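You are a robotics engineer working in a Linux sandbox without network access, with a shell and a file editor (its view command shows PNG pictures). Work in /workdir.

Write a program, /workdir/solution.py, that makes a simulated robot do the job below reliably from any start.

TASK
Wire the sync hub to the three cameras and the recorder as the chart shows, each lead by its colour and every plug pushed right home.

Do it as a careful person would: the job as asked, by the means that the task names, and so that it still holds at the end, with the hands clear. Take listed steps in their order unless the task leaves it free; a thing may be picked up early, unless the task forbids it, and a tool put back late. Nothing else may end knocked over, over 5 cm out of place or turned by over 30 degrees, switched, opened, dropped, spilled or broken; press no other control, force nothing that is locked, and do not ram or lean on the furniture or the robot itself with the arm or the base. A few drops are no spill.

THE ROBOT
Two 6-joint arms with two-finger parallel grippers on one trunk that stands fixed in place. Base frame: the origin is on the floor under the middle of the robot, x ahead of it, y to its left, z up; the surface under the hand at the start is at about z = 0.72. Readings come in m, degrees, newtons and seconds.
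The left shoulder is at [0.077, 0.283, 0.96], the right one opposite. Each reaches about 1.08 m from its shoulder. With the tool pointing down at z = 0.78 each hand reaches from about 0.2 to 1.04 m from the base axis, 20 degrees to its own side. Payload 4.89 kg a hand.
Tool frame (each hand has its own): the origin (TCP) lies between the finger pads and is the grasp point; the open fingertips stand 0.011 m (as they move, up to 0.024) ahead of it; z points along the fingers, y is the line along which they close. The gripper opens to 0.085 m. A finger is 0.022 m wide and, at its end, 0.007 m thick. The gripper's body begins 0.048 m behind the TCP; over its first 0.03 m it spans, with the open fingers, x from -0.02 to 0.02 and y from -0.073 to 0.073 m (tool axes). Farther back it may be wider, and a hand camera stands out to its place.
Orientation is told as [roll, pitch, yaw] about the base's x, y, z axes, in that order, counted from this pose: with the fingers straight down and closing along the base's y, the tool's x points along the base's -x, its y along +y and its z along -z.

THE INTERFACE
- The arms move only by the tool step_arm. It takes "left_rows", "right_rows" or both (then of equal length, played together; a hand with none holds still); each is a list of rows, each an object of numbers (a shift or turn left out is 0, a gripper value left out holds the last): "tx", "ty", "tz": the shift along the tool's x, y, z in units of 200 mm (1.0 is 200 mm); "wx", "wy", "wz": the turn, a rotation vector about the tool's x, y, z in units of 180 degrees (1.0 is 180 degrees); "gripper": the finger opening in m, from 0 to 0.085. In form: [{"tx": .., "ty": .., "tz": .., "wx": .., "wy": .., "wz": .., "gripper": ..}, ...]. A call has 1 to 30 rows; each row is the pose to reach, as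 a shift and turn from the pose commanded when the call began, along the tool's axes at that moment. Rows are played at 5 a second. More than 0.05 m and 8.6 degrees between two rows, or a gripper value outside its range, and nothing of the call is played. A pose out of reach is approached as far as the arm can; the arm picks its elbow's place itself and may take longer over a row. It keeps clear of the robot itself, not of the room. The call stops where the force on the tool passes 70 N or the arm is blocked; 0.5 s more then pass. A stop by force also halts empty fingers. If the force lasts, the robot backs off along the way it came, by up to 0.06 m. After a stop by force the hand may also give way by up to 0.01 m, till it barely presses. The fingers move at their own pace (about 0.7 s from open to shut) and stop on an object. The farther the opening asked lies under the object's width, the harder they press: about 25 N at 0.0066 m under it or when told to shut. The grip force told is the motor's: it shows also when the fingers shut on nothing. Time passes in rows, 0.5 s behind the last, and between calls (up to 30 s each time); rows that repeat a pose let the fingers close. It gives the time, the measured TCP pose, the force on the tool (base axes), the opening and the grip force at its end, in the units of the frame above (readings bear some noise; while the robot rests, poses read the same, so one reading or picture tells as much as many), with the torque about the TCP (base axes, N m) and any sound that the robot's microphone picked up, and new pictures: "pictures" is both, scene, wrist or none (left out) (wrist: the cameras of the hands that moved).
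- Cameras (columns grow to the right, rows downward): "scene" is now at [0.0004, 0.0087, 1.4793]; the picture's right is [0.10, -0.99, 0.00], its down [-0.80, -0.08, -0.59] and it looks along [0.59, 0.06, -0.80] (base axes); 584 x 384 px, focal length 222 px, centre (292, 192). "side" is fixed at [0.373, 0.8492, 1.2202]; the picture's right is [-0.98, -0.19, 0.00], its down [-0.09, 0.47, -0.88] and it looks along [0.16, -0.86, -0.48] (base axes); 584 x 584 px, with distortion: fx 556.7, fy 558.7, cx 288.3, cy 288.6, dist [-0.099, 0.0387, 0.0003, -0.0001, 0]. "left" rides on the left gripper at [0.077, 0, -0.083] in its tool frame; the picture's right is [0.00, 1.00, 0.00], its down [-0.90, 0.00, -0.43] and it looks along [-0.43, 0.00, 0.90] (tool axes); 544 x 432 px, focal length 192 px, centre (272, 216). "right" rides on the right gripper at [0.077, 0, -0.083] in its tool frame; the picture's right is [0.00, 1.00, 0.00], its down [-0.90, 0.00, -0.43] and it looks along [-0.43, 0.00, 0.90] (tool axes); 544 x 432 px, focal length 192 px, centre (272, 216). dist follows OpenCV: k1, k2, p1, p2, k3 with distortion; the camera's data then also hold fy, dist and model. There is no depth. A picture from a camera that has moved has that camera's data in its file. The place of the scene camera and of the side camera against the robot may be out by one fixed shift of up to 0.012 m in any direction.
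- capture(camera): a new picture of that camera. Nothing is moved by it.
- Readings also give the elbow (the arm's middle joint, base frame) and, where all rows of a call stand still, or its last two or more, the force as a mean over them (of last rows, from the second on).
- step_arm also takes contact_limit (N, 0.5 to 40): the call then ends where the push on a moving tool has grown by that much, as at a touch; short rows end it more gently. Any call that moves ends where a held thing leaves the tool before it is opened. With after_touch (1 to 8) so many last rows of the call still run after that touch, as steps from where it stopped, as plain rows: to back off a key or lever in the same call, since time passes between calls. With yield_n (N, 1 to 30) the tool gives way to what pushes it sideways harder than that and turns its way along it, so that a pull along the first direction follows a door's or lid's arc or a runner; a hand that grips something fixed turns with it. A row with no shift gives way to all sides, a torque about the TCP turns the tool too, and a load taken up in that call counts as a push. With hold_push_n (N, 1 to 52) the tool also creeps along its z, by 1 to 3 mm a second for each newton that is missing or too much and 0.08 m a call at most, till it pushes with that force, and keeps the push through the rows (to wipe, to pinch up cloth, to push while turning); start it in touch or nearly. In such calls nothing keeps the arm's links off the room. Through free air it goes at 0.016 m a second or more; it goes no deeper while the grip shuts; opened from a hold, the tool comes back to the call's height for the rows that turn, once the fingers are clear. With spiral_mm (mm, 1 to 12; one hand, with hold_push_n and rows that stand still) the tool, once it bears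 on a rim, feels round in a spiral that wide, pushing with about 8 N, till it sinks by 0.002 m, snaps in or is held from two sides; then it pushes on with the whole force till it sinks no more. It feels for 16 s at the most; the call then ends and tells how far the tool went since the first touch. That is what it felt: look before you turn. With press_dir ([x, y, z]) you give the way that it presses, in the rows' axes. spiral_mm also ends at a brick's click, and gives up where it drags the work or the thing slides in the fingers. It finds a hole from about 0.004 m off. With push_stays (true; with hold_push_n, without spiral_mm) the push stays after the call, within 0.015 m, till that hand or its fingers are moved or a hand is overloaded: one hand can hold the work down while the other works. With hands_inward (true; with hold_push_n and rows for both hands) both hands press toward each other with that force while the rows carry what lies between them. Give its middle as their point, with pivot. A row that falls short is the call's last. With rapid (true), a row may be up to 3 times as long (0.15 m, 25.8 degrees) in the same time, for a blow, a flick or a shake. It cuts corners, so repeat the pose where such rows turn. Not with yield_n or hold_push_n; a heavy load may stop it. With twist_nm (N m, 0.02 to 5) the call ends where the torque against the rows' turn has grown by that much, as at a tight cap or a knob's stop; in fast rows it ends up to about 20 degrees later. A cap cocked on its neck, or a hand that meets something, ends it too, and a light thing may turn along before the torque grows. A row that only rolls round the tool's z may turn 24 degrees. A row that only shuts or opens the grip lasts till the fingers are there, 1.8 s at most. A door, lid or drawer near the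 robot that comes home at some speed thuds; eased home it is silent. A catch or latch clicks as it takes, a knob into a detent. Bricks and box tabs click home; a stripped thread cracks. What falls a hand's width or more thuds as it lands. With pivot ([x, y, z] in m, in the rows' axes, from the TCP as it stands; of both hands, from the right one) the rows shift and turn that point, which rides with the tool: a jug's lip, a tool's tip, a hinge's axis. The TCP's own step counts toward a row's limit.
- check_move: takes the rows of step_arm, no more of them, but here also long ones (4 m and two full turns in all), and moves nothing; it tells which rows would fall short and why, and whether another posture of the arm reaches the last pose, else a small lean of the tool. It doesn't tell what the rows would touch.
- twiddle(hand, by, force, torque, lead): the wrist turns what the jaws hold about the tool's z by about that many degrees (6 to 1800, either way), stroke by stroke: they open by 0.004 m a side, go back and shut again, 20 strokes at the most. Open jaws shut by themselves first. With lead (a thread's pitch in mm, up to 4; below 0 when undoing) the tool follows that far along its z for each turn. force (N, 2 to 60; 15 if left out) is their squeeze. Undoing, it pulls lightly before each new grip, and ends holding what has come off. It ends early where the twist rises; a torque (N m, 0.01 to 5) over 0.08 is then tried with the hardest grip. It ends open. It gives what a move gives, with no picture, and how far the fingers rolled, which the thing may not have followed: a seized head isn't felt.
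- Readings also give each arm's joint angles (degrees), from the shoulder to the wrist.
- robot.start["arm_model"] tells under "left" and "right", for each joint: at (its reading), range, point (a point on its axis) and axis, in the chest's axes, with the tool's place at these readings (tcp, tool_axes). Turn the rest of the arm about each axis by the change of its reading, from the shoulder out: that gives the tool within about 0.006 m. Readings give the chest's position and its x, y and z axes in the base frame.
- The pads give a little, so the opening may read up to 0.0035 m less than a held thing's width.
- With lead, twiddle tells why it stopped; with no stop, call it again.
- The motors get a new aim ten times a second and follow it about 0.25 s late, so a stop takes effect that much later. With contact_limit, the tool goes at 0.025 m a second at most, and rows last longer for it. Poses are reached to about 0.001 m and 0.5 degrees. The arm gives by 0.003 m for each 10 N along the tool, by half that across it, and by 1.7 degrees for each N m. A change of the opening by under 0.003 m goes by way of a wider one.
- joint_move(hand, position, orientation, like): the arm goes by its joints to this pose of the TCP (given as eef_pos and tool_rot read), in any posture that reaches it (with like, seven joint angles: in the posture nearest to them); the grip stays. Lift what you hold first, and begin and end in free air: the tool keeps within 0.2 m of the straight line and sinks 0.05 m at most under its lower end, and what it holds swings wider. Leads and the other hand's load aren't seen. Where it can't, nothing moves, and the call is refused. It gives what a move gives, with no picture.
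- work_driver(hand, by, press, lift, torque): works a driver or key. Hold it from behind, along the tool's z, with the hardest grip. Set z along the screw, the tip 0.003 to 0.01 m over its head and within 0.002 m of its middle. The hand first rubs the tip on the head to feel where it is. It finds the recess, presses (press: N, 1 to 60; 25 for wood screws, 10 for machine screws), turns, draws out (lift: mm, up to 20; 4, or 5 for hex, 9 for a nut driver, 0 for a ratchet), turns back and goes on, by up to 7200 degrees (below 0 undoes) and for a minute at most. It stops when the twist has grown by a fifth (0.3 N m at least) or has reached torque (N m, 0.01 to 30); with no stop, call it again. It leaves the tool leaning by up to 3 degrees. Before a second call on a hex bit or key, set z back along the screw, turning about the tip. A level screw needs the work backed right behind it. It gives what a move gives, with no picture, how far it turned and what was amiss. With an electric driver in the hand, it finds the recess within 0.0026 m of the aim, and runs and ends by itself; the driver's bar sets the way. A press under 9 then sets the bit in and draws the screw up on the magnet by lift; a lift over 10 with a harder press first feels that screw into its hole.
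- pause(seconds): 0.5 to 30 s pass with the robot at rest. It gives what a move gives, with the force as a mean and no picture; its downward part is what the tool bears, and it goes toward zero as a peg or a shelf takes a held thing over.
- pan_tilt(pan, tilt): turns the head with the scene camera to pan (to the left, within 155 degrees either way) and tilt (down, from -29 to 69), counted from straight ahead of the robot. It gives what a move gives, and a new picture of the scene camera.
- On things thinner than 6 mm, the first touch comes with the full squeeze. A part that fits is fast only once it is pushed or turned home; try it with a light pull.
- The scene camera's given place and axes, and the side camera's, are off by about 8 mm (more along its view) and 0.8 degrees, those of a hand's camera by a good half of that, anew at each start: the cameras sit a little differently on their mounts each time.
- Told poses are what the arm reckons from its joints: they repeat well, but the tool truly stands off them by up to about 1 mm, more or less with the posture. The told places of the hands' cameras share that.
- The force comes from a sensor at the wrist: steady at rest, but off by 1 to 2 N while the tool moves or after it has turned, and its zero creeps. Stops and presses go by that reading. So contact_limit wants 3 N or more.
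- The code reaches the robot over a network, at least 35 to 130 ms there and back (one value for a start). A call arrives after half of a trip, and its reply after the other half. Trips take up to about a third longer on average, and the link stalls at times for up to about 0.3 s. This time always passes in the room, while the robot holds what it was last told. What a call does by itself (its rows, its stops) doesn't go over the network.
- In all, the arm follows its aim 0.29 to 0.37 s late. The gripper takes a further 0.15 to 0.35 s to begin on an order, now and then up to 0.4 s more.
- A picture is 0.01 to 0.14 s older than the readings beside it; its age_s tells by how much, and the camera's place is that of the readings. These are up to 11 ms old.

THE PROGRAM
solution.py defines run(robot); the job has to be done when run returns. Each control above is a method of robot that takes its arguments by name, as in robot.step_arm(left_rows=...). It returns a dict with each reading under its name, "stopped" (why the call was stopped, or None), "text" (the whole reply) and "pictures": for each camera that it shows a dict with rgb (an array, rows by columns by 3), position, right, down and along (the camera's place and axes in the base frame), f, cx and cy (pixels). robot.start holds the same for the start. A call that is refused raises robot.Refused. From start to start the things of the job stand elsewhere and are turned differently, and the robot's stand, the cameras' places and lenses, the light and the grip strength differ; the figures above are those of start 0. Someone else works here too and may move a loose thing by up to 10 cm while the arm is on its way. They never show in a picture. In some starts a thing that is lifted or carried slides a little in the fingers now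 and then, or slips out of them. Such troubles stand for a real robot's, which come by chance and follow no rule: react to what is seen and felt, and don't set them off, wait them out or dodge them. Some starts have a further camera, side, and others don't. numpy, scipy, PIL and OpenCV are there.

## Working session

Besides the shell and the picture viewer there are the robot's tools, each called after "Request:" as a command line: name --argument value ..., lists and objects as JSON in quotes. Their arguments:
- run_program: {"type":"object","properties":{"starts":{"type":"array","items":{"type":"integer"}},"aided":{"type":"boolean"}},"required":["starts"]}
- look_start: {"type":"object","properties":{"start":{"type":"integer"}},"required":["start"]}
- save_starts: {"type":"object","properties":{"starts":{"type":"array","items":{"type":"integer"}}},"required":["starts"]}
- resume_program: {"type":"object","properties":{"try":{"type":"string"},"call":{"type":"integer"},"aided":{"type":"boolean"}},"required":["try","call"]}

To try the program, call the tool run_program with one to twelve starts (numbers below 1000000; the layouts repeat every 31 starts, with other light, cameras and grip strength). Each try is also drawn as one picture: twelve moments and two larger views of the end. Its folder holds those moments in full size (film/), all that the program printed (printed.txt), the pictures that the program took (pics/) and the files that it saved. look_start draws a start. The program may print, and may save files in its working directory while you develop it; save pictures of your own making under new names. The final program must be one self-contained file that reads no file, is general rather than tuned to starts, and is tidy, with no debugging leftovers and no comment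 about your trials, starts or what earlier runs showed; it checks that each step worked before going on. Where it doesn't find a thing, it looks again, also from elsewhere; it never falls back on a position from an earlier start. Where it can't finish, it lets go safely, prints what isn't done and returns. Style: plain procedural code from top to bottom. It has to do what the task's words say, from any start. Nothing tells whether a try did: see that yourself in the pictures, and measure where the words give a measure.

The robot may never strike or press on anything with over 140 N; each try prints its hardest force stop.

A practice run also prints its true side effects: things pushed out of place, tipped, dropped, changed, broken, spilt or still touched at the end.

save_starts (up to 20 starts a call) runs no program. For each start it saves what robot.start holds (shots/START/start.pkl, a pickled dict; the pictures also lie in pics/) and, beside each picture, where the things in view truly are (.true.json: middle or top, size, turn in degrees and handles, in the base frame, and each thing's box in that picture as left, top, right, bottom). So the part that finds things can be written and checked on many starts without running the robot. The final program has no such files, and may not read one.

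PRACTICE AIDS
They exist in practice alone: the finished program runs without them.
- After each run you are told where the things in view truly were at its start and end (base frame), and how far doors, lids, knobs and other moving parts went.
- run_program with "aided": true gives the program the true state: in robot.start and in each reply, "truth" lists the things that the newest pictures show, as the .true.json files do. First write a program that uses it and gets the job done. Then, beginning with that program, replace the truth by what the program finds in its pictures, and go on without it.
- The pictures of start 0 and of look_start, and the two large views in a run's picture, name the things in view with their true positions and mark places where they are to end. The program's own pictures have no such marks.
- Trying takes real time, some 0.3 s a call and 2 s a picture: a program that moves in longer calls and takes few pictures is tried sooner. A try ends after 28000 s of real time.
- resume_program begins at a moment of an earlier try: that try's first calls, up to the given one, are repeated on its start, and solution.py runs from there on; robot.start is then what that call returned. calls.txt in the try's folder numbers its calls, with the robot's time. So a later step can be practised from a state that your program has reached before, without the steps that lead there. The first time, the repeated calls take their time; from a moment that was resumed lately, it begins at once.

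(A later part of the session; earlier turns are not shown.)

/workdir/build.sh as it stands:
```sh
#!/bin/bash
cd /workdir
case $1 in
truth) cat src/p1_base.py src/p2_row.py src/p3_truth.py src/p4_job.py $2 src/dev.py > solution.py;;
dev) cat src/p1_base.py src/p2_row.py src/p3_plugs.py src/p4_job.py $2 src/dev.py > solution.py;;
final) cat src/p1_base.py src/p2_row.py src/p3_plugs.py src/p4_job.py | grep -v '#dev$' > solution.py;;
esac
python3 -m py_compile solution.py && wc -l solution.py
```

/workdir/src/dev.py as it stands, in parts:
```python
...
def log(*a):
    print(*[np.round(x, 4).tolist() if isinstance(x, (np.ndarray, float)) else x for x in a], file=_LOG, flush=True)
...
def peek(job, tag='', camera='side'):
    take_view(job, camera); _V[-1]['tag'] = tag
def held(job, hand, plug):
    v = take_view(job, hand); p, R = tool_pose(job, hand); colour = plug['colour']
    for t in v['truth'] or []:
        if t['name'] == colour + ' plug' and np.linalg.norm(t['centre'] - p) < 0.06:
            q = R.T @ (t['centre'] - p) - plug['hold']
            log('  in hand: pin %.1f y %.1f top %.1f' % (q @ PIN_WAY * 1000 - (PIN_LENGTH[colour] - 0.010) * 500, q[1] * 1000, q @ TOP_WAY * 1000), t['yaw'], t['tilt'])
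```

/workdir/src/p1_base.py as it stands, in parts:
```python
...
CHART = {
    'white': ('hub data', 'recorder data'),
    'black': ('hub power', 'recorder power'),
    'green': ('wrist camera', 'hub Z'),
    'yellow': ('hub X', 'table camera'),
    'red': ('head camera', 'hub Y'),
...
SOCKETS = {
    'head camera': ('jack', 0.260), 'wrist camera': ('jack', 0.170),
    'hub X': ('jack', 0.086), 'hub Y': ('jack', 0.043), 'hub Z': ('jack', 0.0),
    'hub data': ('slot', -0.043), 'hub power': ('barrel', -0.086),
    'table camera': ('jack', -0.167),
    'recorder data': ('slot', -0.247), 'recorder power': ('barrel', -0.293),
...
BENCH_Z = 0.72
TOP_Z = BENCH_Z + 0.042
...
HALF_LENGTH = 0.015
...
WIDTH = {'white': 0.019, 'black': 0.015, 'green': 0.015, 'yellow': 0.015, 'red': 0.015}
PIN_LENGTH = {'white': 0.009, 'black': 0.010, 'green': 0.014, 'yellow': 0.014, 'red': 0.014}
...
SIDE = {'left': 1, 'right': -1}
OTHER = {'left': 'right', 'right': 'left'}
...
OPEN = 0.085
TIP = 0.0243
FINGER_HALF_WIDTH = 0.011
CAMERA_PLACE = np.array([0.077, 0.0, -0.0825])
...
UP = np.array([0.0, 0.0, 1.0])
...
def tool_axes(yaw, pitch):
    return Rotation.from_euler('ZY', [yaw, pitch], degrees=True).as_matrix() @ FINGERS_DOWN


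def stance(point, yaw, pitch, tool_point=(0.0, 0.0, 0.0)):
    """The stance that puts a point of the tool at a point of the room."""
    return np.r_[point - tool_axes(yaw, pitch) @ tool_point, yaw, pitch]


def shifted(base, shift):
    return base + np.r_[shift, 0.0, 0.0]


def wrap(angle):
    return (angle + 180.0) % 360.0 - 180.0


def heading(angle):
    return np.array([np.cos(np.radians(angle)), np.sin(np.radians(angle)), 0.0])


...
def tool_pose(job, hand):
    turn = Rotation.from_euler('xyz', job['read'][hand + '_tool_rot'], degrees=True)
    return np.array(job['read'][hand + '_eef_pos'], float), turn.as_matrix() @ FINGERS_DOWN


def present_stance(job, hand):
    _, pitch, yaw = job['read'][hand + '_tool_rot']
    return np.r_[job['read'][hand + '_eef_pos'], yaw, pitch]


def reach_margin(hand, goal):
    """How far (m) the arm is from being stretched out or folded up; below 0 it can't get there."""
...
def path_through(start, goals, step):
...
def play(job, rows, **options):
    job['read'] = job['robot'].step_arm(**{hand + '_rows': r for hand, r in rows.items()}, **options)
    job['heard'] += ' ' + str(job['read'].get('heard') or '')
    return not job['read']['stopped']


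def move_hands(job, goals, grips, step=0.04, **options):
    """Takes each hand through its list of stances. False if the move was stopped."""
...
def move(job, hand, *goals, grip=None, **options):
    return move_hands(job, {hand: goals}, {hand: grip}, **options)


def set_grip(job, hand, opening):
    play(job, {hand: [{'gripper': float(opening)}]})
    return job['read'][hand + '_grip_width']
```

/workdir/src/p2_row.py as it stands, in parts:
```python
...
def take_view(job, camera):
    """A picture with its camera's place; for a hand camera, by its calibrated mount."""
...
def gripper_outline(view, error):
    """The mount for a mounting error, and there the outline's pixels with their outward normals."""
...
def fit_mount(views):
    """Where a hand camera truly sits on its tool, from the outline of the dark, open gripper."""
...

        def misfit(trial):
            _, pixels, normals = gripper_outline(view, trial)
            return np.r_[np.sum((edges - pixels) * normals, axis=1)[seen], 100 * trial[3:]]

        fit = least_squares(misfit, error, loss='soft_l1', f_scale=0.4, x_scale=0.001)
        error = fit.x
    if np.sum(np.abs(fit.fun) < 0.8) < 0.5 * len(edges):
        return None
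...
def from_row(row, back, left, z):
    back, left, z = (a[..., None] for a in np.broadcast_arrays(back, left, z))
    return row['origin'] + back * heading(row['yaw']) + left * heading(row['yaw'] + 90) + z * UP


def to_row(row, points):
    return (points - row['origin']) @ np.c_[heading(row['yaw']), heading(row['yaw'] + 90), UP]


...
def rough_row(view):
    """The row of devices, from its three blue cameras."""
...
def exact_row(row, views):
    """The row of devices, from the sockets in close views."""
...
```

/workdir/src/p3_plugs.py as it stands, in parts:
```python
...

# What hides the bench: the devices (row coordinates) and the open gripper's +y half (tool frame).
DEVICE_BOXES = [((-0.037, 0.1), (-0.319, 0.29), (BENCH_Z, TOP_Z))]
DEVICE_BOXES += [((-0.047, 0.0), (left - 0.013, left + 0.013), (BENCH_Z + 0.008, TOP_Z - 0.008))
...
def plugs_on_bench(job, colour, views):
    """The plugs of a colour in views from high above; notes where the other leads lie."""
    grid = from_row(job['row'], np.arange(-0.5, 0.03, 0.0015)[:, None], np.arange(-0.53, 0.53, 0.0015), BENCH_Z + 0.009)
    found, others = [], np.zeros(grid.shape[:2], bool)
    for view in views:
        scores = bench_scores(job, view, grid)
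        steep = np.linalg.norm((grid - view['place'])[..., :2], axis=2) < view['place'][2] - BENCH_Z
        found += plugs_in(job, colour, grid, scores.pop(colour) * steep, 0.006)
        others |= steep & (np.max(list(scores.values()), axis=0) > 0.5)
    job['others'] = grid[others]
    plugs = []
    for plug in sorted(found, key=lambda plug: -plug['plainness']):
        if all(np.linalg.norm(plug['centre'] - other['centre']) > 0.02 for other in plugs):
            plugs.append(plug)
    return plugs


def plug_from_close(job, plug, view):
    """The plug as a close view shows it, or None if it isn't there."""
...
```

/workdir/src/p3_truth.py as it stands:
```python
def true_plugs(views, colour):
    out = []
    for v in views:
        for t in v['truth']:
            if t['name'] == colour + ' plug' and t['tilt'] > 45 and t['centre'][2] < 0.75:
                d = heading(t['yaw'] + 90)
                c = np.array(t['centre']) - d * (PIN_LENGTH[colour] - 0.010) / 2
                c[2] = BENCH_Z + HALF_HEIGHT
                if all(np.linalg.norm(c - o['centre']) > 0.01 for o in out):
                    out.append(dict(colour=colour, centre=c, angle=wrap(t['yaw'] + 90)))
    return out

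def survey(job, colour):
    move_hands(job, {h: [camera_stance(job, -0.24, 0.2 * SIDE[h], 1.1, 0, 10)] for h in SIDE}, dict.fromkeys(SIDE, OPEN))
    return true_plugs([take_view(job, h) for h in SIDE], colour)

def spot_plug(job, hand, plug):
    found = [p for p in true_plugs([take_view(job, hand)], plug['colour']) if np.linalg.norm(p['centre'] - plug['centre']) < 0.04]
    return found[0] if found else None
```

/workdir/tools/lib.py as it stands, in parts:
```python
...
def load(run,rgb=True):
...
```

```bash
cd /workdir && python3 - <<'E'
import re
s=open('src/p2_row.py').read()
s=s.replace("""        def misfit(trial):
            _, pixels, normals = gripper_outline(view, trial)
            return np.r_[np.sum((edges - pixels) * normals, axis=1)[seen], 100 * trial[3:]]

        fit = least_squares(misfit, error, loss='soft_l1', f_scale=0.4, x_scale=0.001)
        error = fit.x
""","""        def misfit(change):
            _, pixels, normals = gripper_outline(view, error + change)
            return np.r_[np.sum((edges - pixels) * normals, axis=1)[seen], 100 * (error + change)[3:]]

        fit = least_squares(misfit, np.zeros(6), loss='soft_l1', f_scale=0.4, x_scale=0.001)
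        error = error + fit.x
""")
s=s.rstrip('\n')+'''


def camera_stance(job, back, left, z, pitch):
    """The stance that puts a hand's camera at a place in row coordinates."""
    return stance(from_row(job['row'], back, left, z), job['row']['yaw'], pitch, CAMERA_PLACE)


def views_from(job, back, lefts, z, pitch):
    """A view from each hand, side by side and with open fingers."""
    move_hands(job, {hand: [camera_stance(job, back, left, z, pitch)] for hand, left in zip(SIDE, lefts)},
               dict.fromkeys(SIDE, OPEN))
    return [take_view(job, hand) for hand in SIDE]


def find_row(job):
    """Finds the devices roughly with the head's camera, the arms spread out of its sight."""
    move_hands(job, {'left': [np.array([0.42, 0.6, 1.05, 0, 0])], 'right': [np.array([0.35, -0.75, 1.05, 0, 0])]}, {})
    job['row'] = rough_row(take_view(job, 'scene'))
    for pan, tilt in ((0, 45), (-20, 45), (20, 45), (-8, 60), (-8, 32)):
        if job['row'] is None:
            job['robot'].pan_tilt(pan=pan, tilt=tilt)
            job['row'] = rough_row(take_view(job, 'scene'))
    return job['row'] is not None


def calibrate_cameras(job):
    """Finds both hand cameras' mounts, with the grippers seen against the light bench."""
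    views = views_from(job, -0.25, (0.2, -0.2), 1.08, 0)
    for back, left in ((-0.30, 0.2), (-0.34, 0.14), (-0.26, 0.26)):
        views += views_from(job, back, (left, -left), 0.89, 10)
        mounts = {hand: fit_mount([view for view in views if view['camera'] == hand]) for hand in SIDE}
        if all(mounts.values()):
            job['mounts'] = mounts
            return True
    return False


def find_sockets(job):
    """Makes the row exact, from close views of its sockets."""
    views = []
    for back, shift in ((-0.10, 0.0), (-0.085, 0.03), (-0.115, -0.03)):
        for lefts in np.array([[0.26, -0.08], [0.10, -0.24]]) + shift:
            views += views_from(job, back, lefts, 0.89, -15)
        row = exact_row(job['row'], views)
        if row:
            job['row'] = row
            return True
    return False


'''
open('src/p2_row.py','w').write(s)

s=open('src/p3_plugs.py').read()
s=s.rstrip('\n')+'''


def survey(job, colour):
    """A lead's plugs that lie on the bench; looks from other places while it sees none."""
    for back, left, z in ((-0.25, 0.2, 1.1), (-0.32, 0.11, 1.03), (-0.2, 0.33, 1.05)):
        plugs = plugs_on_bench(job, colour, views_from(job, back, (left, -left), z, 5))
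        if plugs:
            return plugs
    return []


'''
open('src/p3_plugs.py','w').write(s)
E
cat > src/p4_job.py <<'E'
# ---------------------------------------------------------------- handling plugs
# The hand's pitch when a held plug lies flat, and when it stands upright.
FLAT, UPRIGHT = 55.0, -35.0
# A held plug in the tool frame: the ways of its pin and of its top face, and its centre.
PIN_WAY = np.array([np.cos(np.radians(FLAT)), 0.0, np.sin(np.radians(FLAT))])
TOP_WAY = np.array([np.sin(np.radians(FLAT)), 0.0, -np.cos(np.radians(FLAT))])
HOLD = np.array([-FINGER_HALF_WIDTH, 0.0, TIP]) + 0.004 * TOP_WAY + 0.001 * PIN_WAY
# The same for a plug that is pinched between its two ends.
PINCH_PITCH, PINCH = -30.0, np.array([-0.004, 0.0, TIP + 0.004])
# How far a free plug may be taken from the socket that holds its lead's other end.
TETHER = 0.40


def park_stance(job, hand):
    return stance(from_row(job['row'], -0.28, 0.55 * SIDE[hand], 1.05), job['row']['yaw'], 0)


def grasp_stance(plug):
    return stance(plug['centre'], wrap(plug['angle'] + 180), FLAT, HOLD)


def upright_stance(job, back, left, z, yaw, hold=HOLD):
    """The stance that holds a plug, pin down, at a place in row coordinates."""
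    return stance(from_row(job['row'], back, left, z), job['row']['yaw'] + yaw, UPRIGHT, hold)


def seated_stance(job, socket, yaw, hold=HOLD):
    return upright_stance(job, 0.0, SOCKETS[socket][1], TOP_Z + HALF_LENGTH, yaw, hold)


def holding(job, hand):
    return job['read'][hand + '_grip_width'] > 0.012


def carry(job, hand, *goals, step=0.03):
    return move(job, hand, *goals, step=step) and holding(job, hand)


def cramped(job, plug):
    """Whether the devices are in the way of the leaning hand."""
    goal = grasp_stance(plug)
    outline = np.array([[0, side * y, z] for side in (1, -1) for y, z in ((0.028, 0.024), (0.06, -0.04), (0.05, -0.2))])
    back, left, _ = to_row(job['row'], goal[:3] + outline @ tool_axes(*goal[3:]).T).T
    return np.any((back > [-0.047, -0.037, 0.0] * 2) & (left > -0.34) & (left < 0.31))


def crowding(job, plug):
    """The share of the fingers' room round a plug that other leads take up."""
    along, across = abs((job['others'] - plug['centre']) @ np.c_[heading(plug['angle']), heading(plug['angle'] + 90)]).T
    return np.sum((along < 0.022) & (across < 0.025)) * SURVEY_CELL ** 2 / (0.044 * 0.05)


def failures(job, plug):
    return sum(np.linalg.norm(place - plug['centre']) < 0.015 for place in job['failed'])


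def insertion_yaws(socket, wide):
    """The hand's yaws that suit a socket, the best first; a plug held across its width needs a quarter turn."""
    if wide:
        return [90.0 if socket == 'recorder data' else -90.0]
    if 'hub' in socket or 'data' in socket:
        return [0.0]
    inward = -np.sign(SOCKETS[socket][1])
    return [30 * inward, 0.0, -20 * inward]


def choose(job, plugs, sockets):
    """The plug, socket, hand and yaw that make the easiest next step."""
    options = []
    for plug, socket, hand in itertools.product(plugs, sockets, SIDE):
        for rank, yaw in enumerate(insertion_yaws(socket, plug['colour'] == 'white')):
            margins = np.array([reach_margin(hand, grasp_stance(plug)),
                                reach_margin(hand, shifted(seated_stance(job, socket, yaw), 0.08 * UP))])
            cost = np.maximum(0.02 - margins, 0) @ [100, 1000] - min(*margins, 0.15) + 0.1 * rank + 0.3 * ('hub' in socket)
            cost += cramped(job, plug) + 3 * crowding(job, plug) + 0.8 * failures(job, plug)
            options.append((cost, plug, socket, hand, yaw))
    return min(options, key=lambda option: option[0])[1:]


def clear_place(job, plug):
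    """A place near a plug where it would lie along the row with room all round."""
    back, left, z = to_row(job['row'], plug['centre'])
    anchors = [SOCKETS[socket][1] for socket in CHART[plug['colour']] if socket in job['plugged']]
    options = []
    for to_back, to_left in itertools.product(np.arange(-0.37, -0.11, 0.01), left + np.arange(-0.06, 0.061, 0.02)):
        place = {'centre': from_row(job['row'], to_back, to_left, z), 'angle': job['row']['yaw'] + 90}
        cost = abs(np.hypot(to_back - back, to_left - left) - 0.04) + 2 * crowding(job, place)
        cost += 5 * max(abs(to_left) - 0.33, 0) + sum(9 * max(np.hypot(to_back, to_left - a) - TETHER, 0) for a in anchors)
        options.append((cost, place['centre']))
    return min(options, key=lambda option: option[0])[1]


def pinch_out(job, hand, plug):
    """Pinches an awkward plug between its ends, from the front, and moves it to a clear place."""
    job['failed'].append(plug['centre'])
    yaw = (plug['angle'] - job['row']['yaw']) % 180 - 90 + job['row']['yaw']
    goal = stance(plug['centre'], yaw, PINCH_PITCH, PINCH)
    over = shifted(goal, -0.03 * tool_axes(yaw, PINCH_PITCH)[:, 2])
    target = stance(clear_place(job, plug) + 0.002 * UP, job['row']['yaw'], PINCH_PITCH, PINCH)
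    if move(job, hand, shifted(over, 0.03 * UP), over, grip=0.04):
        move(job, hand, goal, step=0.005, contact_limit=5)
        if set_grip(job, hand, 0.02) > 0.025:
            log('  pinch', job['read'][hand + '_grip_width'], to_row(job['row'], target[:3])[:2].round(2))  #dev
            carry(job, hand, shifted(goal, 0.004 * UP - 0.01 * heading(yaw)), shifted(goal, 0.025 * UP - 0.02 * heading(yaw)),
                  shifted(target, 0.025 * UP), target, step=0.012)
        set_grip(job, hand, 0.04)
    here = present_stance(job, hand)
    move(job, hand, shifted(here, 0.1 * UP - 0.03 * heading(here[3])))


def grasp(job, hand, plug):
    """Grips a lying plug by its sides. Gives the plug with its place in the hand, or None."""
    if not move(job, hand, shifted(grasp_stance(plug), 0.04 * UP)):
        return None
    seen = plug_from_close(job, plug, take_view(job, hand))
    log('  close', seen and [(1000 * (seen['centre'] - plug['centre'])[:2]).round().tolist(), round(wrap(seen['angle'] - plug['angle']))])  #dev
    if seen is None or abs(wrap(seen['angle'] - plug['angle'])) > 25:
        return None
    goal = grasp_stance(seen)
    move(job, hand, shifted(goal, 0.02 * UP), grip=WIDTH[plug['colour']] + 0.01)
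    move(job, hand, goal, step=0.006, contact_limit=6)
    place, axes = tool_pose(job, hand)
    hold = axes.T @ (seen['centre'] - place) * [1, 0, 1]
    if np.linalg.norm(hold - HOLD) < 0.005 and 0.012 < set_grip(job, hand, 0) < WIDTH[plug['colour']] + 0.0015:
        return dict(seen, hold=hold, wide=job['read'][hand + '_grip_width'] > 0.017)
    log('  NOGRIP', (1000 * (hold - HOLD)).round(), job['read'][hand + '_grip_width'])  #dev
    set_grip(job, hand, 0.03)
    return None


def lay_out(job, hand, socket, yaw):
    """Lifts a whole lead by the held plug, and on the way to the socket lays its far end on the free front of the bench."""
    side = -1 if any(socket == ends[0] for ends in CHART.values()) else 1
    left = SOCKETS[socket][1]
    here = present_stance(job, hand)
    arc = [upright_stance(job, -0.43 * out, left + 0.12 * side * out, z, yaw + (90 * side - yaw) * out)
           for out, z in ((1.0, 1.165), (0.88, 1.13), (0.55, 1.06), (0.25, 0.95), (0.05, 0.86))]
    lifted = shifted(here, 0.06 * UP + 0.02 * heading(here[3]))
    hanging = np.r_[here[:2] + 0.2 * heading(here[3])[:2], arc[0][2], here[3], UPRIGHT]
    hanging[:2] += 0.3 * (arc[0] - hanging)[:2]
    if not carry(job, hand, lifted, hanging): return False  #dev
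    peek(job, 'lifted')  #dev
    if not carry(job, hand, arc[0], step=0.02): return False  #dev
    peek(job, 'hanging')  #dev
    return carry(job, hand, *arc[1:], step=0.025)  #dev
    return carry(job, hand, lifted, hanging) and carry(job, hand, arc[0], step=0.02) and carry(job, hand, *arc[1:], step=0.025)


def raise_loop(job, hand, socket):
    """Carries a lead's second plug high over the devices, so that the loop comes to lean behind them."""
    left = SOCKETS[socket][1]
    here = present_stance(job, hand)
    return carry(job, hand, shifted(here, 0.06 * UP + 0.03 * heading(here[3])),
                 *[upright_stance(job, back, left, z, 0) for back, z in ((-0.2, 0.95), (-0.03, 0.97), (0.0, 0.84))])


def push_down(job, hand, **options):
    play(job, {hand: [{'tx': 0.0}] * 3}, hold_push_n=20, press_dir=PIN_WAY.tolist(), **options)


def insert(job, hand, plug, socket, yaw):
    """Feels the pin into its socket and pushes until it snaps; a plug that sits askew is tried from further aims."""
    touching = shifted(seated_stance(job, socket, yaw, plug['hold']), PIN_LENGTH[plug['colour']] * UP)
    for offset in (0.0, 0.005, -0.005, -0.01):
        goal = shifted(touching, offset * heading(touching[3]))
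        if not carry(job, hand, shifted(goal, 0.03 * UP), shifted(goal, 0.011 * UP), step=0.02):
            return False
        held(job, hand, plug); peek(job, 'over')  #dev
        snaps = job['heard'].count('snap')
        move(job, hand, shifted(goal, -0.008 * UP), step=0.003, contact_limit=4)
        push_down(job, hand, spiral_mm=5)
        log('  RESULT', plug['colour'], socket, 'snap' if job['heard'].count('snap') > snaps else 'NOSNAP', 1000 * (present_stance(job, hand) - seated_stance(job, socket, yaw, plug['hold']))[:3])  #dev
        if job['heard'].count('snap') > snaps:
            return True
        held(job, hand, plug); peek(job, 'stuck')  #dev
        move(job, hand, shifted(present_stance(job, hand), 0.03 * UP), step=0.01)
    return False


def let_go(job, hand):
    """Leaves a seated plug toward the front."""
    set_grip(job, hand, 0.028)
    here = present_stance(job, hand)
    away = -heading(here[3])
    move(job, hand, shifted(here, 0.03 * away + 0.02 * UP),
         shifted(here, 0.08 * away - 0.06 * heading(job['row']['yaw']) + 0.08 * UP), step=0.02)


def put_down(job, hand, plug):
    """Lays whatever the fingers still hold back on the bench where the plug lay."""
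    goal = grasp_stance(plug)
    if job['read'][hand + '_grip_width'] > 0.002:
        here = present_stance(job, hand)
        midway = np.r_[(here[:2] + goal[:2]) / 2, max(here[2], 0.92), here[3:]]
        if move(job, hand, shifted(here, 0.02 * UP), midway, shifted(goal, 0.1 * UP), shifted(goal, 0.025 * UP), step=0.025):
            move(job, hand, shifted(goal, 0.002 * UP), step=0.006, contact_limit=5)
    set_grip(job, hand, 0.03)
    move(job, hand, shifted(present_stance(job, hand), 0.1 * UP - 0.03 * heading(job['row']['yaw'])))


# ---------------------------------------------------------------- the job

def plug_next(job, colour):
    """One try at getting a further plug of a lead into its socket."""
    plugs = survey(job, colour)
    peek(job, 'survey')  #dev
    sockets = [socket for socket in CHART[colour] if socket not in job['plugged']]
    log(colour, [(to_row(job['row'], p['centre'])[:2].round(2).tolist(), round(p['angle'])) for p in plugs])  #dev
    if not plugs:
        return
    plug, socket, hand, yaw = choose(job, plugs[:len(sockets)], sockets)
    log('->', socket, hand, yaw, 'LR'[plug['centre'][1] < max(p['centre'][1] for p in plugs[:2])])  #dev
    look = stance(plug['centre'] + 0.18 * UP, np.clip(grasp_stance(plug)[3], -110, 110), 25, CAMERA_PLACE)
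    move_hands(job, {hand: [shifted(look, 0.1 * UP), look], OTHER[hand]: [park_stance(job, OTHER[hand])]}, {})
    plug = plug_from_close(job, plug, take_view(job, hand))
    if plug is None:
        log('  NOTSEEN')  #dev
        return
    if cramped(job, plug) or failures(job, plug) % 2 or reach_margin(hand, grasp_stance(plug)) < 0:
        pinch_out(job, hand, plug)
        return
    held_plug = grasp(job, hand, plug)
    if held_plug is None:
        job['failed'].append(plug['centre'])
        move(job, hand, shifted(present_stance(job, hand), 0.1 * UP))
        return
    held(job, hand, held_plug)  #dev
    if colour == 'white':
        yaw = insertion_yaws(socket, held_plug['wide'])[0]
    carried = lay_out(job, hand, socket, yaw) if len(sockets) == 2 else raise_loop(job, hand, socket)
    if carried and insert(job, hand, held_plug, socket, yaw):
        job['plugged'][socket] = yaw
        let_go(job, hand)
    else:
        put_down(job, hand, held_plug)


def run(robot):
    job = {'robot': robot, 'read': robot.start, 'heard': '', 'mounts': {}, 'plugged': {}, 'failed': []}
    if not (find_row(job) and calibrate_cameras(job) and find_sockets(job)):
        print('Not done: the sockets were not found, so no lead is plugged in.')
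        return
    log('row', job['row'])  #dev
    for colour, sockets in CHART.items():
        for _ in range(7):
            if not all(socket in job['plugged'] for socket in sockets):
                plug_next(job, colour)
    views_from(job, -0.25, (0.2, -0.2), 1.0, -30)  #dev
    move_hands(job, {hand: [park_stance(job, hand)] for hand in SIDE}, {})
    peek(job, 'end')  #dev
    missing = [socket for socket in SOCKETS if socket not in job['plugged']]
    print('Not plugged in: ' + ', '.join(missing) if missing else 'All five leads are plugged in.')
E
python3 - <<'E'
s=open('/workdir/src/p3_plugs.py').read()
s=s.replace("np.arange(-0.5, 0.03, 0.0015)[:, None], np.arange(-0.53, 0.53, 0.0015), BENCH_Z + 0.009)","np.arange(-0.5, 0.03, SURVEY_CELL)[:, None], np.arange(-0.53, 0.53, SURVEY_CELL),\n                    BENCH_Z + 0.009)")
s=s.replace("\n# What hides the bench","\nSURVEY_CELL = 0.0015\n# What hides the bench")
open('/workdir/src/p3_plugs.py','w').write(s)
E
sed -i "s/'LR'\[plug\['centre'\]\[1\] < max(p\['centre'\]\[1\] for p in plugs\[:2\])\]/'LR'[int(plug['centre'][1] < max(p['centre'][1] for p in plugs[:2]))]/" src/p4_job.py
./build.sh dev; cat tools/layouts.py | head -30
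```

```text
826 solution.py
import json,glob,pickle,numpy as np
exec(open('/workdir/src/p1_base.py').read()+open('/workdir/src/p2_row.py').read())
out={}
for s in range(31):
    T=[]
    for f in glob.glob(f'/workdir/shots/{s}/pics/*.true.json'):
        j=json.load(open(f)); j=j if isinstance(j,list) else j.get('things',j)
        for t in j:
            if all(t['name']!=u['name'] or np.linalg.norm(np.subtract(t.get('centre',[0]*3),u.get('centre',[0]*3)))>0.002 for u in T): T.append(t)
    st=pickle.load(open(f'/workdir/shots/{s}/start.pkl','rb')); p=st['pictures']['scene']
    v={'rgb':np.asarray(p['rgb']),'f':p['f'],'centre':np.array([p['cx'],p['cy']])-.5,'place':np.array(p['position']),'axes':np.c_[p['right'],p['down'],p['along']]}
    r=rough_row(v)
    if r is None: print(s,'none'); continue
    o=r['origin']; o=np.array([0.717+0.05*round((o[0]-0.71)/0.05),0.05*round(o[1]/0.05),0])
    P={c:sorted([(t['centre'][0]-o[0],t['centre'][1]-o[1],wrap(t['yaw']+90),t['centre'][2]) for t in T if t['name']==c+' plug'],key=lambda q:-q[1]) for c in ('green','black','yellow','white','red')}
    out[s]=dict(o=o,P=P,other=[(t['name'],np.array(t.get('centre',[0]*3))-o,t.get('size')) for t in T if 'plug' not in t['name'] and 'lead' not in t['name']])
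    print('%2d %.2f %5.2f'%(s,o[0],o[1]),'|'.join(' '.join('%4d,%4d,%3d'%(q[0]*1000,q[1]*1000,abs(q[2])-90) for q in P[c]) for c in P))
pickle.dump(out,open('/workdir/shots/layouts.pkl','wb'))
```

```bash
cd /workdir && cat > tools/t_reach.py <<'E'
import pickle,numpy as np,subprocess
src=subprocess.run("cat src/p1_base.py src/p2_row.py src/p3_plugs.py src/p4_job.py | grep -v '#dev$'",shell=True,capture_output=True,text=True,cwd='/workdir').stdout
exec(src)
L=pickle.load(open('/workdir/shots/layouts.pkl','rb'))
def carry(job,hand,*g,step=0.03):
    for s in path_through(job['at'],g,0.04): job['m'].append(reach_margin(hand,s))
    job['at']=g[-1]; return True
def present_stance(job,hand): return job['at']
for s,l in L.items():
    job=dict(row=dict(origin=l['o'],yaw=0.),others=np.zeros((0,3)),failed=[],plugged={})
    out=[]
    for c in CHART:
        plugs=[dict(colour=c,centre=from_row(job['row'],q[0],q[1],0.7275),angle=q[2]) for q in l['P'][c]]
        if not plugs: continue
        plug,socket,hand,yaw=choose(job,plugs,CHART[c])
        job['at']=grasp_stance(plug);job['m']=[]
        lay_out(job,hand,socket,yaw); m1=min(job['m'])
        side=-1 if socket==CHART[c][0] else 1
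        p2=dict(colour=c,centre=from_row(job['row'],-0.37,SOCKETS[socket][1]+0.14*side,.7275),angle=wrap(180-22*side))
        _,s2,h2,y2=choose(job,[p2],[x for x in CHART[c] if x!=socket])
        job['at']=grasp_stance(p2);job['m']=[]; raise_loop(job,h2,s2); carry(job,h2,seated_stance(job,s2,y2))
        out.append('%s%s%s %s %3d;%s %3d'%('LR'[int(plug['angle']<0)],'*' if cramped(job,plug) else ' ',hand[0],socket[:3],m1*1000,h2[0],min(job['m'])*1000))
    print('%2d %.2f %5.2f'%(s,*l['o'][:2]),' | '.join(out))
E
python3 tools/t_reach.py
```

```text
 0 0.72  0.05 L r rec  70;l 107 | R r rec  49;r 230 | R l wri  82;l 220 | R r tab 222;l 160 | L l hea 178;l 189
 1 0.72  0.05 L r rec  89;l 107 | R r rec  61;r 230 | L l wri 189;l 220 | R r tab 201;l 160 | L l hea 178;l 189
 2 0.87 -0.20 L r rec  93;r  38 | L r rec  90;r 210 | L*r wri  53;r 126 | L r tab 165;r 181 | L r hea  46;r  80
 3 0.77  0.00 R r rec 181;l  36 | R r rec 125;r 227 | L*l wri  96;l 210 | L r tab  58;r 155 | L l hea 223;l 235
 4 0.77  0.00 L r rec  51;l  36 | L r rec  54;r 227 | R l wri  -6;l 210 | L r tab 117;r 155 | L l hea 223;l 235
 5 0.72  0.05 L r rec  35;l 107 | R r rec 124;r 230 | L l wri 189;l 220 | L r tab  45;l 160 | L l hea 178;l 189
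 6 0.72  0.10 R r rec 196;l 143 | R r rec  50;r 239 | L*l wri 180;l 184 | L r tab  28;l 129 | L l hea 181;l 155
 7 0.87 -0.30 L r rec  62;r  73 | L r rec 127;r 197 | L*r wri  84;r 168 | L r tab 155;r 210 | L r hea 106;r 131
 8 0.87 -0.20 L r rec  93;r  38 | L r rec 103;r 210 | R r wri 101;r 126 | L r tab 169;r 181 | L l hea 154;r  80
 9 0.77  0.00 R r rec 185;l  36 | R r rec 135;r 227 | R l wri  -2;l 210 | L r tab  60;r 155 | L l hea 223;l 235
10 0.72  0.05 L r rec  62;l 107 | R r rec 160;r 230 | L*l wri 189;l 220 | L r tab  55;l 160 | L l hea 178;l 189
11 0.77  0.05 L r rec  54;l  72 | R r rec 104;r 231 | L*l wri 122;l 239 | R r tab 193;l 127 | L l hea 198;l 223
12 0.77  0.00 L r rec  54;l  36 | R r rec 166;r 227 | L l wri 183;l 210 | L r tab  70;r 155 | L l hea 223;l 235
13 0.82 -0.20 L r rec 107;r  85 | R*r rec 168;r 169 | L*r wri  91;r 171 | L r tab 115;r 227 | L l hea  60;r 122
14 0.72  0.05 L r rec  58;l 107 | R r rec 123;r 230 | L l wri 189;l 220 | L r tab  74;l 160 | L l hea 178;l 189
15 0.77  0.10 L r rec  21;l 107 | R r rec  49;r 201 | L*l wri 187;l 218 | L r tab  44;l 159 | L l hea 222;l 192
16 0.87 -0.30 L r rec  62;r  73 | R r rec 147;r 197 | R*r wri 139;r 168 | L r tab 162;r 210 | L r hea 106;r 131
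17 0.77  0.05 L r rec  47;l  72 | R r rec  80;r 231 | R l wri  48;l 239 | L r tab  30;l 127 | L l hea 220;l 223
18 0.77  0.00 R r rec 172;l  36 | L r rec  95;r 227 | L*l wri  86;l 210 | L r tab  58;r 155 | L l hea 223;l 235
19 0.77  0.05 R r rec 190;l  72 | R r rec  86;r 231 | R l wri  25;l 239 | L r tab  37;l 127 | L l hea 220;l 223
20 0.82  0.10 L r rec  -1;l  69 | R r rec  27;r 160 | L l wri 129;l 220 | L r tab  -7;l 118 | L l hea 261;l 231
21 0.77  0.00 R r rec 196;l  36 | R r rec 113;r 227 | L*l wri 186;l 210 | L r tab  46;r 155 | L l hea 223;l 235
22 0.77  0.00 L r rec  70;l  36 | R*r rec  58;r 227 | L l wri  41;l 210 | L r tab  12;r 155 | L l hea 223;l 235
23 0.87 -0.20 L r rec  77;r  38 | R r rec 145;r 210 | R r wri 101;r 126 | L r tab 104;r 181 | L l hea  36;r  80
24 0.72  0.05 L r rec  62;l 107 | R r rec 145;r 230 | L*l wri 189;l 220 | L*r tab  23;l 160 | L l hea 178;l 189
25 0.77  0.05 L r rec  72;l  72 | R r rec 158;r 231 | L l wri 159;l 239 | R r tab 105;l 127 | L l hea 220;l 223
26 0.77  0.00 L r rec  98;l  36 | R r rec 138;r 227 | L*l wri 127;l 210 | L r tab  85;r 155 | L l hea 223;l 235
27 0.82 -0.15 L r rec 119;r  62 | R*r rec 177;r 186 | R r wri 110;r 145 | L r tab  65;r 203 | L l hea  78;r  92
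28 0.77  0.10 R r rec 149;l 107 | R r rec  55;r 201 | L*l wri 184;l 218 | L r tab   9;l 159 | L l hea 222;l 192
29 0.77  0.00 L r rec  75;l  36 | R r rec  92;r 227 | L l wri 188;l 210 | R r tab 242;r 155 | L l hea 223;l 235
30 0.77  0.10 L r rec  18;l 107 | R*r rec  26;r 201 | R l wri  72;l 218 | R l tab 115;l 159 | L l hea 222;l 192
```

```bash
cd /workdir && python3 - <<'E'
s=open('src/p4_job.py').read()
s=s.replace("""            margins = np.array([reach_margin(hand, grasp_stance(plug)),
                                reach_margin(hand, shifted(seated_stance(job, socket, yaw), 0.08 * UP))])
            cost = np.maximum(0.02 - margins, 0) @ [100, 1000] - min(*margins, 0.15) + 0.1 * rank + 0.3 * ('hub' in socket)
""","""            start, end = grasp_stance(plug), shifted(seated_stance(job, socket, yaw), 0.08 * UP)
            margins = np.array([reach_margin(hand, start), reach_margin(hand, end)])
            cost = np.maximum(0.02 - margins, 0) @ [100, 1000] - np.minimum(margins, 0.15).sum()
            cost += 0.3 * np.linalg.norm((end - start)[:3]) + 0.1 * rank + 0.5 * ('hub' in socket)
""")
open('src/p4_job.py','w').write(s)
E
python3 tools/t_reach.py | awk 'NR%2==1'; ./build.sh dev
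```

```text
 0 0.72  0.05 R r rec 243;l 107 | R r rec  49;r 230 | R l wri  82;l 220 | R r tab 222;l 160 | L l hea 178;l 189
 2 0.87 -0.20 R r rec  93;r  38 | R r rec 157;r 210 | L*r wri  53;r 126 | R r tab 209;r 181 | L r hea  46;r  80
 4 0.77  0.00 R r rec 218;l  36 | R r rec 216;r 227 | R l wri  -6;l 210 | L r tab 117;r 155 | L l hea 223;l 235
 6 0.72  0.10 R r rec 196;l 143 | R r rec  50;r 239 | L*l wri 180;l 184 | R r tab 245;l 129 | L l hea 181;l 155
 8 0.87 -0.20 R r rec  93;r  38 | R r rec 163;r 210 | R r wri 101;r 126 | R r tab 148;r 181 | L l hea 154;r  80
10 0.72  0.05 R r rec 243;l 107 | R r rec 160;r 230 | L*l wri 189;l 220 | L r tab  55;l 160 | L l hea 178;l 189
12 0.77  0.00 R r rec 218;l  36 | R r rec 166;r 227 | L l wri 183;l 210 | R r tab 242;r 155 | L l hea 223;l 235
14 0.72  0.05 R r rec 243;l 107 | R r rec 123;r 230 | L l wri 189;l 220 | R r tab 222;l 160 | L l hea 178;l 189
16 0.87 -0.30 R r rec  62;r  73 | R r rec 147;r 197 | L*r wri 103;r 168 | R r tab 122;r 210 | L r hea 106;r 131
18 0.77  0.00 R r rec 172;l  36 | L r rec  95;r 227 | L*l wri  86;l 210 | R r tab 242;r 155 | L l hea 223;l 235
20 0.82  0.10 R r rec 161;l  69 | R r rec  27;r 160 | L l wri 129;l 220 | R r tab 201;l 118 | L l hea 261;l 231
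22 0.77  0.00 R r rec 218;l  36 | R*r rec  58;r 227 | L l wri  41;l 210 | R r tab 205;r 155 | L l hea 223;l 235
24 0.72  0.05 R r rec 243;l 107 | R r rec 145;r 230 | L*l wri 189;l 220 | R*r tab 218;l 160 | L l hea 178;l 189
26 0.77  0.00 R r rec 218;l  36 | R r rec 138;r 227 | L*l wri 127;l 210 | R r tab 242;r 155 | L l hea 223;l 235
28 0.77  0.10 R r rec 149;l 107 | R r rec  55;r 201 | L*l wri 184;l 218 | R r tab 214;l 159 | L l hea 222;l 192
30 0.77  0.10 R r rec 210;l 107 | R*r rec  26;r 201 | R l wri  72;l 218 | R l tab 115;l 159 | L l hea 222;l 192
827 solution.py
```

Request:
run_program --starts '[31,38,52,59]' --aided true

```text
start 31: the program ran to its end; ended at 430 s after 257 calls; force stops 0; side effects: none; picture: runs/010_start31/film.png
truly, at the start (base frame, m): red sync lead middle [0.446, -0.028, 0.723]; red plug middle [0.437, 0.22, 0.727], turned 8.0 degrees; red plug middle [0.437, -0.277, 0.727], turned 178.0 degrees; white sync lead middle [0.478, 0.041, 0.723]; white plug middle [0.455, 0.286, 0.727], turned 5.0 degrees; white plug middle [0.505, -0.204, 0.727], turned -174.0 degrees; yellow sync lead middle [0.628, -0.058, 0.723]; yellow plug middle [0.67, 0.185, 0.727], turned -12.0 degrees; yellow plug middle [0.581, -0.301, 0.727], turned 171.0 degrees; black sync lead middle [0.644, 0.143, 0.724]; black plug middle [0.672, 0.387, 0.727], turned -9.0 degrees; black plug middle [0.587, -0.094, 0.728], turned 153.0 degrees; green sync lead middle [0.626, 0.05, 0.724]; green plug middle [0.652, 0.298, 0.73], turned -9.0 degrees; green plug middle [0.586, -0.195, 0.727], turned 173.0 degrees; brass thumb nut middle [0.588, 0.511, 0.728], turned 0.0 degrees
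truly, at the end (base frame, m): red sync lead middle [0.789, 0.187, 0.837]; red plug middle [0.717, 0.31, 0.775], turned 60.0 degrees; red plug middle [0.717, 0.093, 0.775], turned -179.0 degrees; white sync lead middle [0.766, -0.073, 0.797]; white plug middle [0.717, 0.007, 0.778], turned 0.0 degrees; white plug middle [0.717, -0.197, 0.778], turned 179.0 degrees; yellow sync lead middle [0.759, 0.029, 0.842]; yellow plug middle [0.717, 0.136, 0.775], turned 0.0 degrees; yellow plug middle [0.717, -0.117, 0.775], turned 121.0 degrees; black sync lead middle [0.78, -0.119, 0.812]; black plug middle [0.716, -0.036, 0.777], turned -1.0 degrees; black plug middle [0.716, -0.243, 0.778], turned 117.0 degrees; green sync lead middle [0.767, 0.157, 0.78]; green plug middle [0.717, 0.22, 0.775], turned 148.0 degrees; green plug middle [0.717, 0.05, 0.775], turned -180.0 degrees; white pattern block middle [0.461, 0.575, 0.732], turned -90.0 degrees
All five leads are plugged in.

start 38: the program ran to its end; ended at 26 s after 26 calls; force stops 0; side effects: none; picture: runs/010_start38/film.png
truly, at the start (base frame, m): red sync lead middle [0.607, -0.391, 0.723]; red plug middle [0.573, -0.144, 0.727], turned 8.0 degrees; red plug middle [0.642, -0.637, 0.727], turned -172.0 degrees; white sync lead middle [0.67, -0.243, 0.723]; white plug middle [0.688, 0.004, 0.727], turned -4.0 degrees; white plug middle [0.653, -0.488, 0.728], turned 176.0 degrees; yellow sync lead middle [0.729, -0.362, 0.724]; yellow plug middle [0.707, -0.117, 0.727], turned 3.0 degrees; yellow plug middle [0.738, -0.609, 0.727], turned -178.0 degrees; black sync lead middle [0.722, -0.219, 0.723]; black plug middle [0.727, 0.022, 0.727], turned 11.0 degrees; black plug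 middle [0.654, -0.453, 0.736], turned 158.0 degrees; green sync lead middle [0.805, -0.307, 0.723]; green plug middle [0.786, -0.058, 0.727], turned 4.0 degrees; green plug middle [0.822, -0.555, 0.727], turned -176.0 degrees; yellow pattern block middle [0.611, 0.097, 0.732], turned -86.0 degrees
truly, at the end (base frame, m): red sync lead middle [0.607, -0.391, 0.723]; red plug middle [0.573, -0.144, 0.727], turned 8.0 degrees; red plug middle [0.642, -0.637, 0.727], turned -172.0 degrees; white sync lead middle [0.67, -0.243, 0.723]; white plug middle [0.688, 0.004, 0.727], turned -4.0 degrees; white plug middle [0.653, -0.488, 0.728], turned 176.0 degrees; yellow sync lead middle [0.729, -0.362, 0.724]; yellow plug middle [0.707, -0.117, 0.727], turned 3.0 degrees; yellow plug middle [0.738, -0.609, 0.727], turned -178.0 degrees; black sync lead middle [0.722, -0.219, 0.723]; black plug middle [0.727, 0.022, 0.727], turned 11.0 degrees; black plug middle [0.654, -0.453, 0.736], turned 158.0 degrees; green sync lead middle [0.805, -0.307, 0.723]; green plug middle [0.786, -0.058, 0.727], turned 4.0 degrees; green plug middle [0.822, -0.555, 0.727], turned -176.0 degrees; wiring chart middle [1.038, -0.296, 0.853], turned -90.0 degrees
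Not done: the sockets were not found, so no lead is plugged in.

start 52: the program ran to its end; ended at 408 s after 257 calls; force stops 0; side effects: none; picture: runs/010_start52/film.png
truly, at the start (base frame, m): red sync lead middle [0.468, 0.018, 0.723]; red plug middle [0.454, 0.267, 0.727], turned 3.0 degrees; red plug middle [0.482, -0.23, 0.727], turned -177.0 degrees; white sync lead middle [0.588, 0.049, 0.723]; white plug middle [0.613, 0.294, 0.727], turned -5.0 degrees; white plug middle [0.567, -0.196, 0.727], turned 175.0 degrees; yellow sync lead middle [0.61, -0.048, 0.723]; yellow plug middle [0.617, 0.201, 0.727], turned -1.0 degrees; yellow plug middle [0.611, -0.298, 0.727], turned -179.0 degrees; black sync lead middle [0.65, 0.099, 0.723]; black plug middle [0.679, 0.344, 0.727], turned -7.0 degrees; black plug middle [0.621, -0.146, 0.727], turned 173.0 degrees; green sync lead middle [0.714, 0.102, 0.723]; green plug middle [0.724, 0.352, 0.727], turned -4.0 degrees; green plug middle [0.711, -0.146, 0.727], turned 179.0 degrees; round bubble level middle [0.575, 0.397, 0.729], turned 0.0 degrees
truly, at the end (base frame, m): red sync lead middle [0.83, 0.132, 0.824]; red plug middle [0.767, 0.26, 0.775], turned 59.0 degrees; red plug middle [0.767, 0.043, 0.775], turned -180.0 degrees; white sync lead middle [0.809, -0.13, 0.809]; white plug middle [0.767, -0.043, 0.778], turned -1.0 degrees; white plug middle [0.768, -0.247, 0.778], turned -180.0 degrees; yellow sync lead middle [0.807, -0.022, 0.848]; yellow plug middle [0.767, 0.086, 0.775], turned 1.0 degrees; yellow plug middle [0.767, -0.167, 0.775], turned 119.0 degrees; black sync lead middle [0.796, -0.171, 0.802]; black plug middle [0.767, -0.086, 0.777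], turned 0.0 degrees; black plug middle [0.767, -0.293, 0.777], turned 123.0 degrees; green sync lead middle [0.833, 0.062, 0.821]; green plug middle [0.767, 0.17, 0.775], turned 60.0 degrees; green plug middle [0.767, 0.0, 0.775], turned 180.0 degrees; white pattern block middle [0.511, 0.525, 0.732], turned -90.0 degrees
All five leads are plugged in.

start 59: the program ran to its end; ended at 445 s after 258 calls; force stops 0; side effects: none; picture: runs/010_start59/film.png
truly, at the start (base frame, m): red sync lead middle [0.506, -0.033, 0.723]; red plug middle [0.463, 0.212, 0.727], turned 10.0 degrees; red plug middle [0.549, -0.278, 0.727], turned -170.0 degrees; white sync lead middle [0.575, 0.13, 0.723]; white plug middle [0.573, 0.377, 0.727], turned 1.0 degrees; white plug middle [0.579, -0.116, 0.727], turned -179.0 degrees; yellow sync lead middle [0.601, 0.015, 0.723]; yellow plug middle [0.586, 0.263, 0.727], turned 3.0 degrees; yellow plug middle [0.617, -0.234, 0.727], turned -177.0 degrees; black sync lead middle [0.661, 0.173, 0.723]; black plug middle [0.679, 0.418, 0.727], turned -7.0 degrees; black plug middle [0.643, -0.073, 0.727], turned 176.0 degrees; green sync lead middle [0.702, 0.041, 0.723]; green plug middle [0.713, 0.289, 0.727], turned -12.0 degrees; green plug middle [0.718, -0.206, 0.727], turned -176.0 degrees; round bubble level middle [0.575, 0.497, 0.729], turned 0.0 degrees
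truly, at the end (base frame, m): red sync lead middle [0.829, 0.232, 0.821]; red plug middle [0.767, 0.143, 0.775], turned 180.0 degrees; red plug middle [0.767, 0.36, 0.775], turned 60.0 degrees; white sync lead middle [0.812, -0.023, 0.795]; white plug middle [0.767, 0.057, 0.778], turned 0.0 degrees; white plug middle [0.767, -0.147, 0.778], turned -179.0 degrees; yellow sync lead middle [0.808, 0.076, 0.844]; yellow plug middle [0.767, 0.186, 0.775], turned 0.0 degrees; yellow plug middle [0.767, -0.067, 0.775], turned 121.0 degrees; black sync lead middle [0.827, -0.067, 0.813]; black plug middle [0.766, 0.014, 0.778], turned -1.0 degrees; black plug middle [0.766, -0.193, 0.778], turned 119.0 degrees; green sync lead middle [0.833, 0.162, 0.818]; green plug middle [0.767, 0.27, 0.775], turned 58.0 degrees; green plug middle [0.767, 0.1, 0.775], turned -180.0 degrees; white pattern block middle [0.511, 0.625, 0.732], turned -90.0 degrees
All five leads are plugged in.
```

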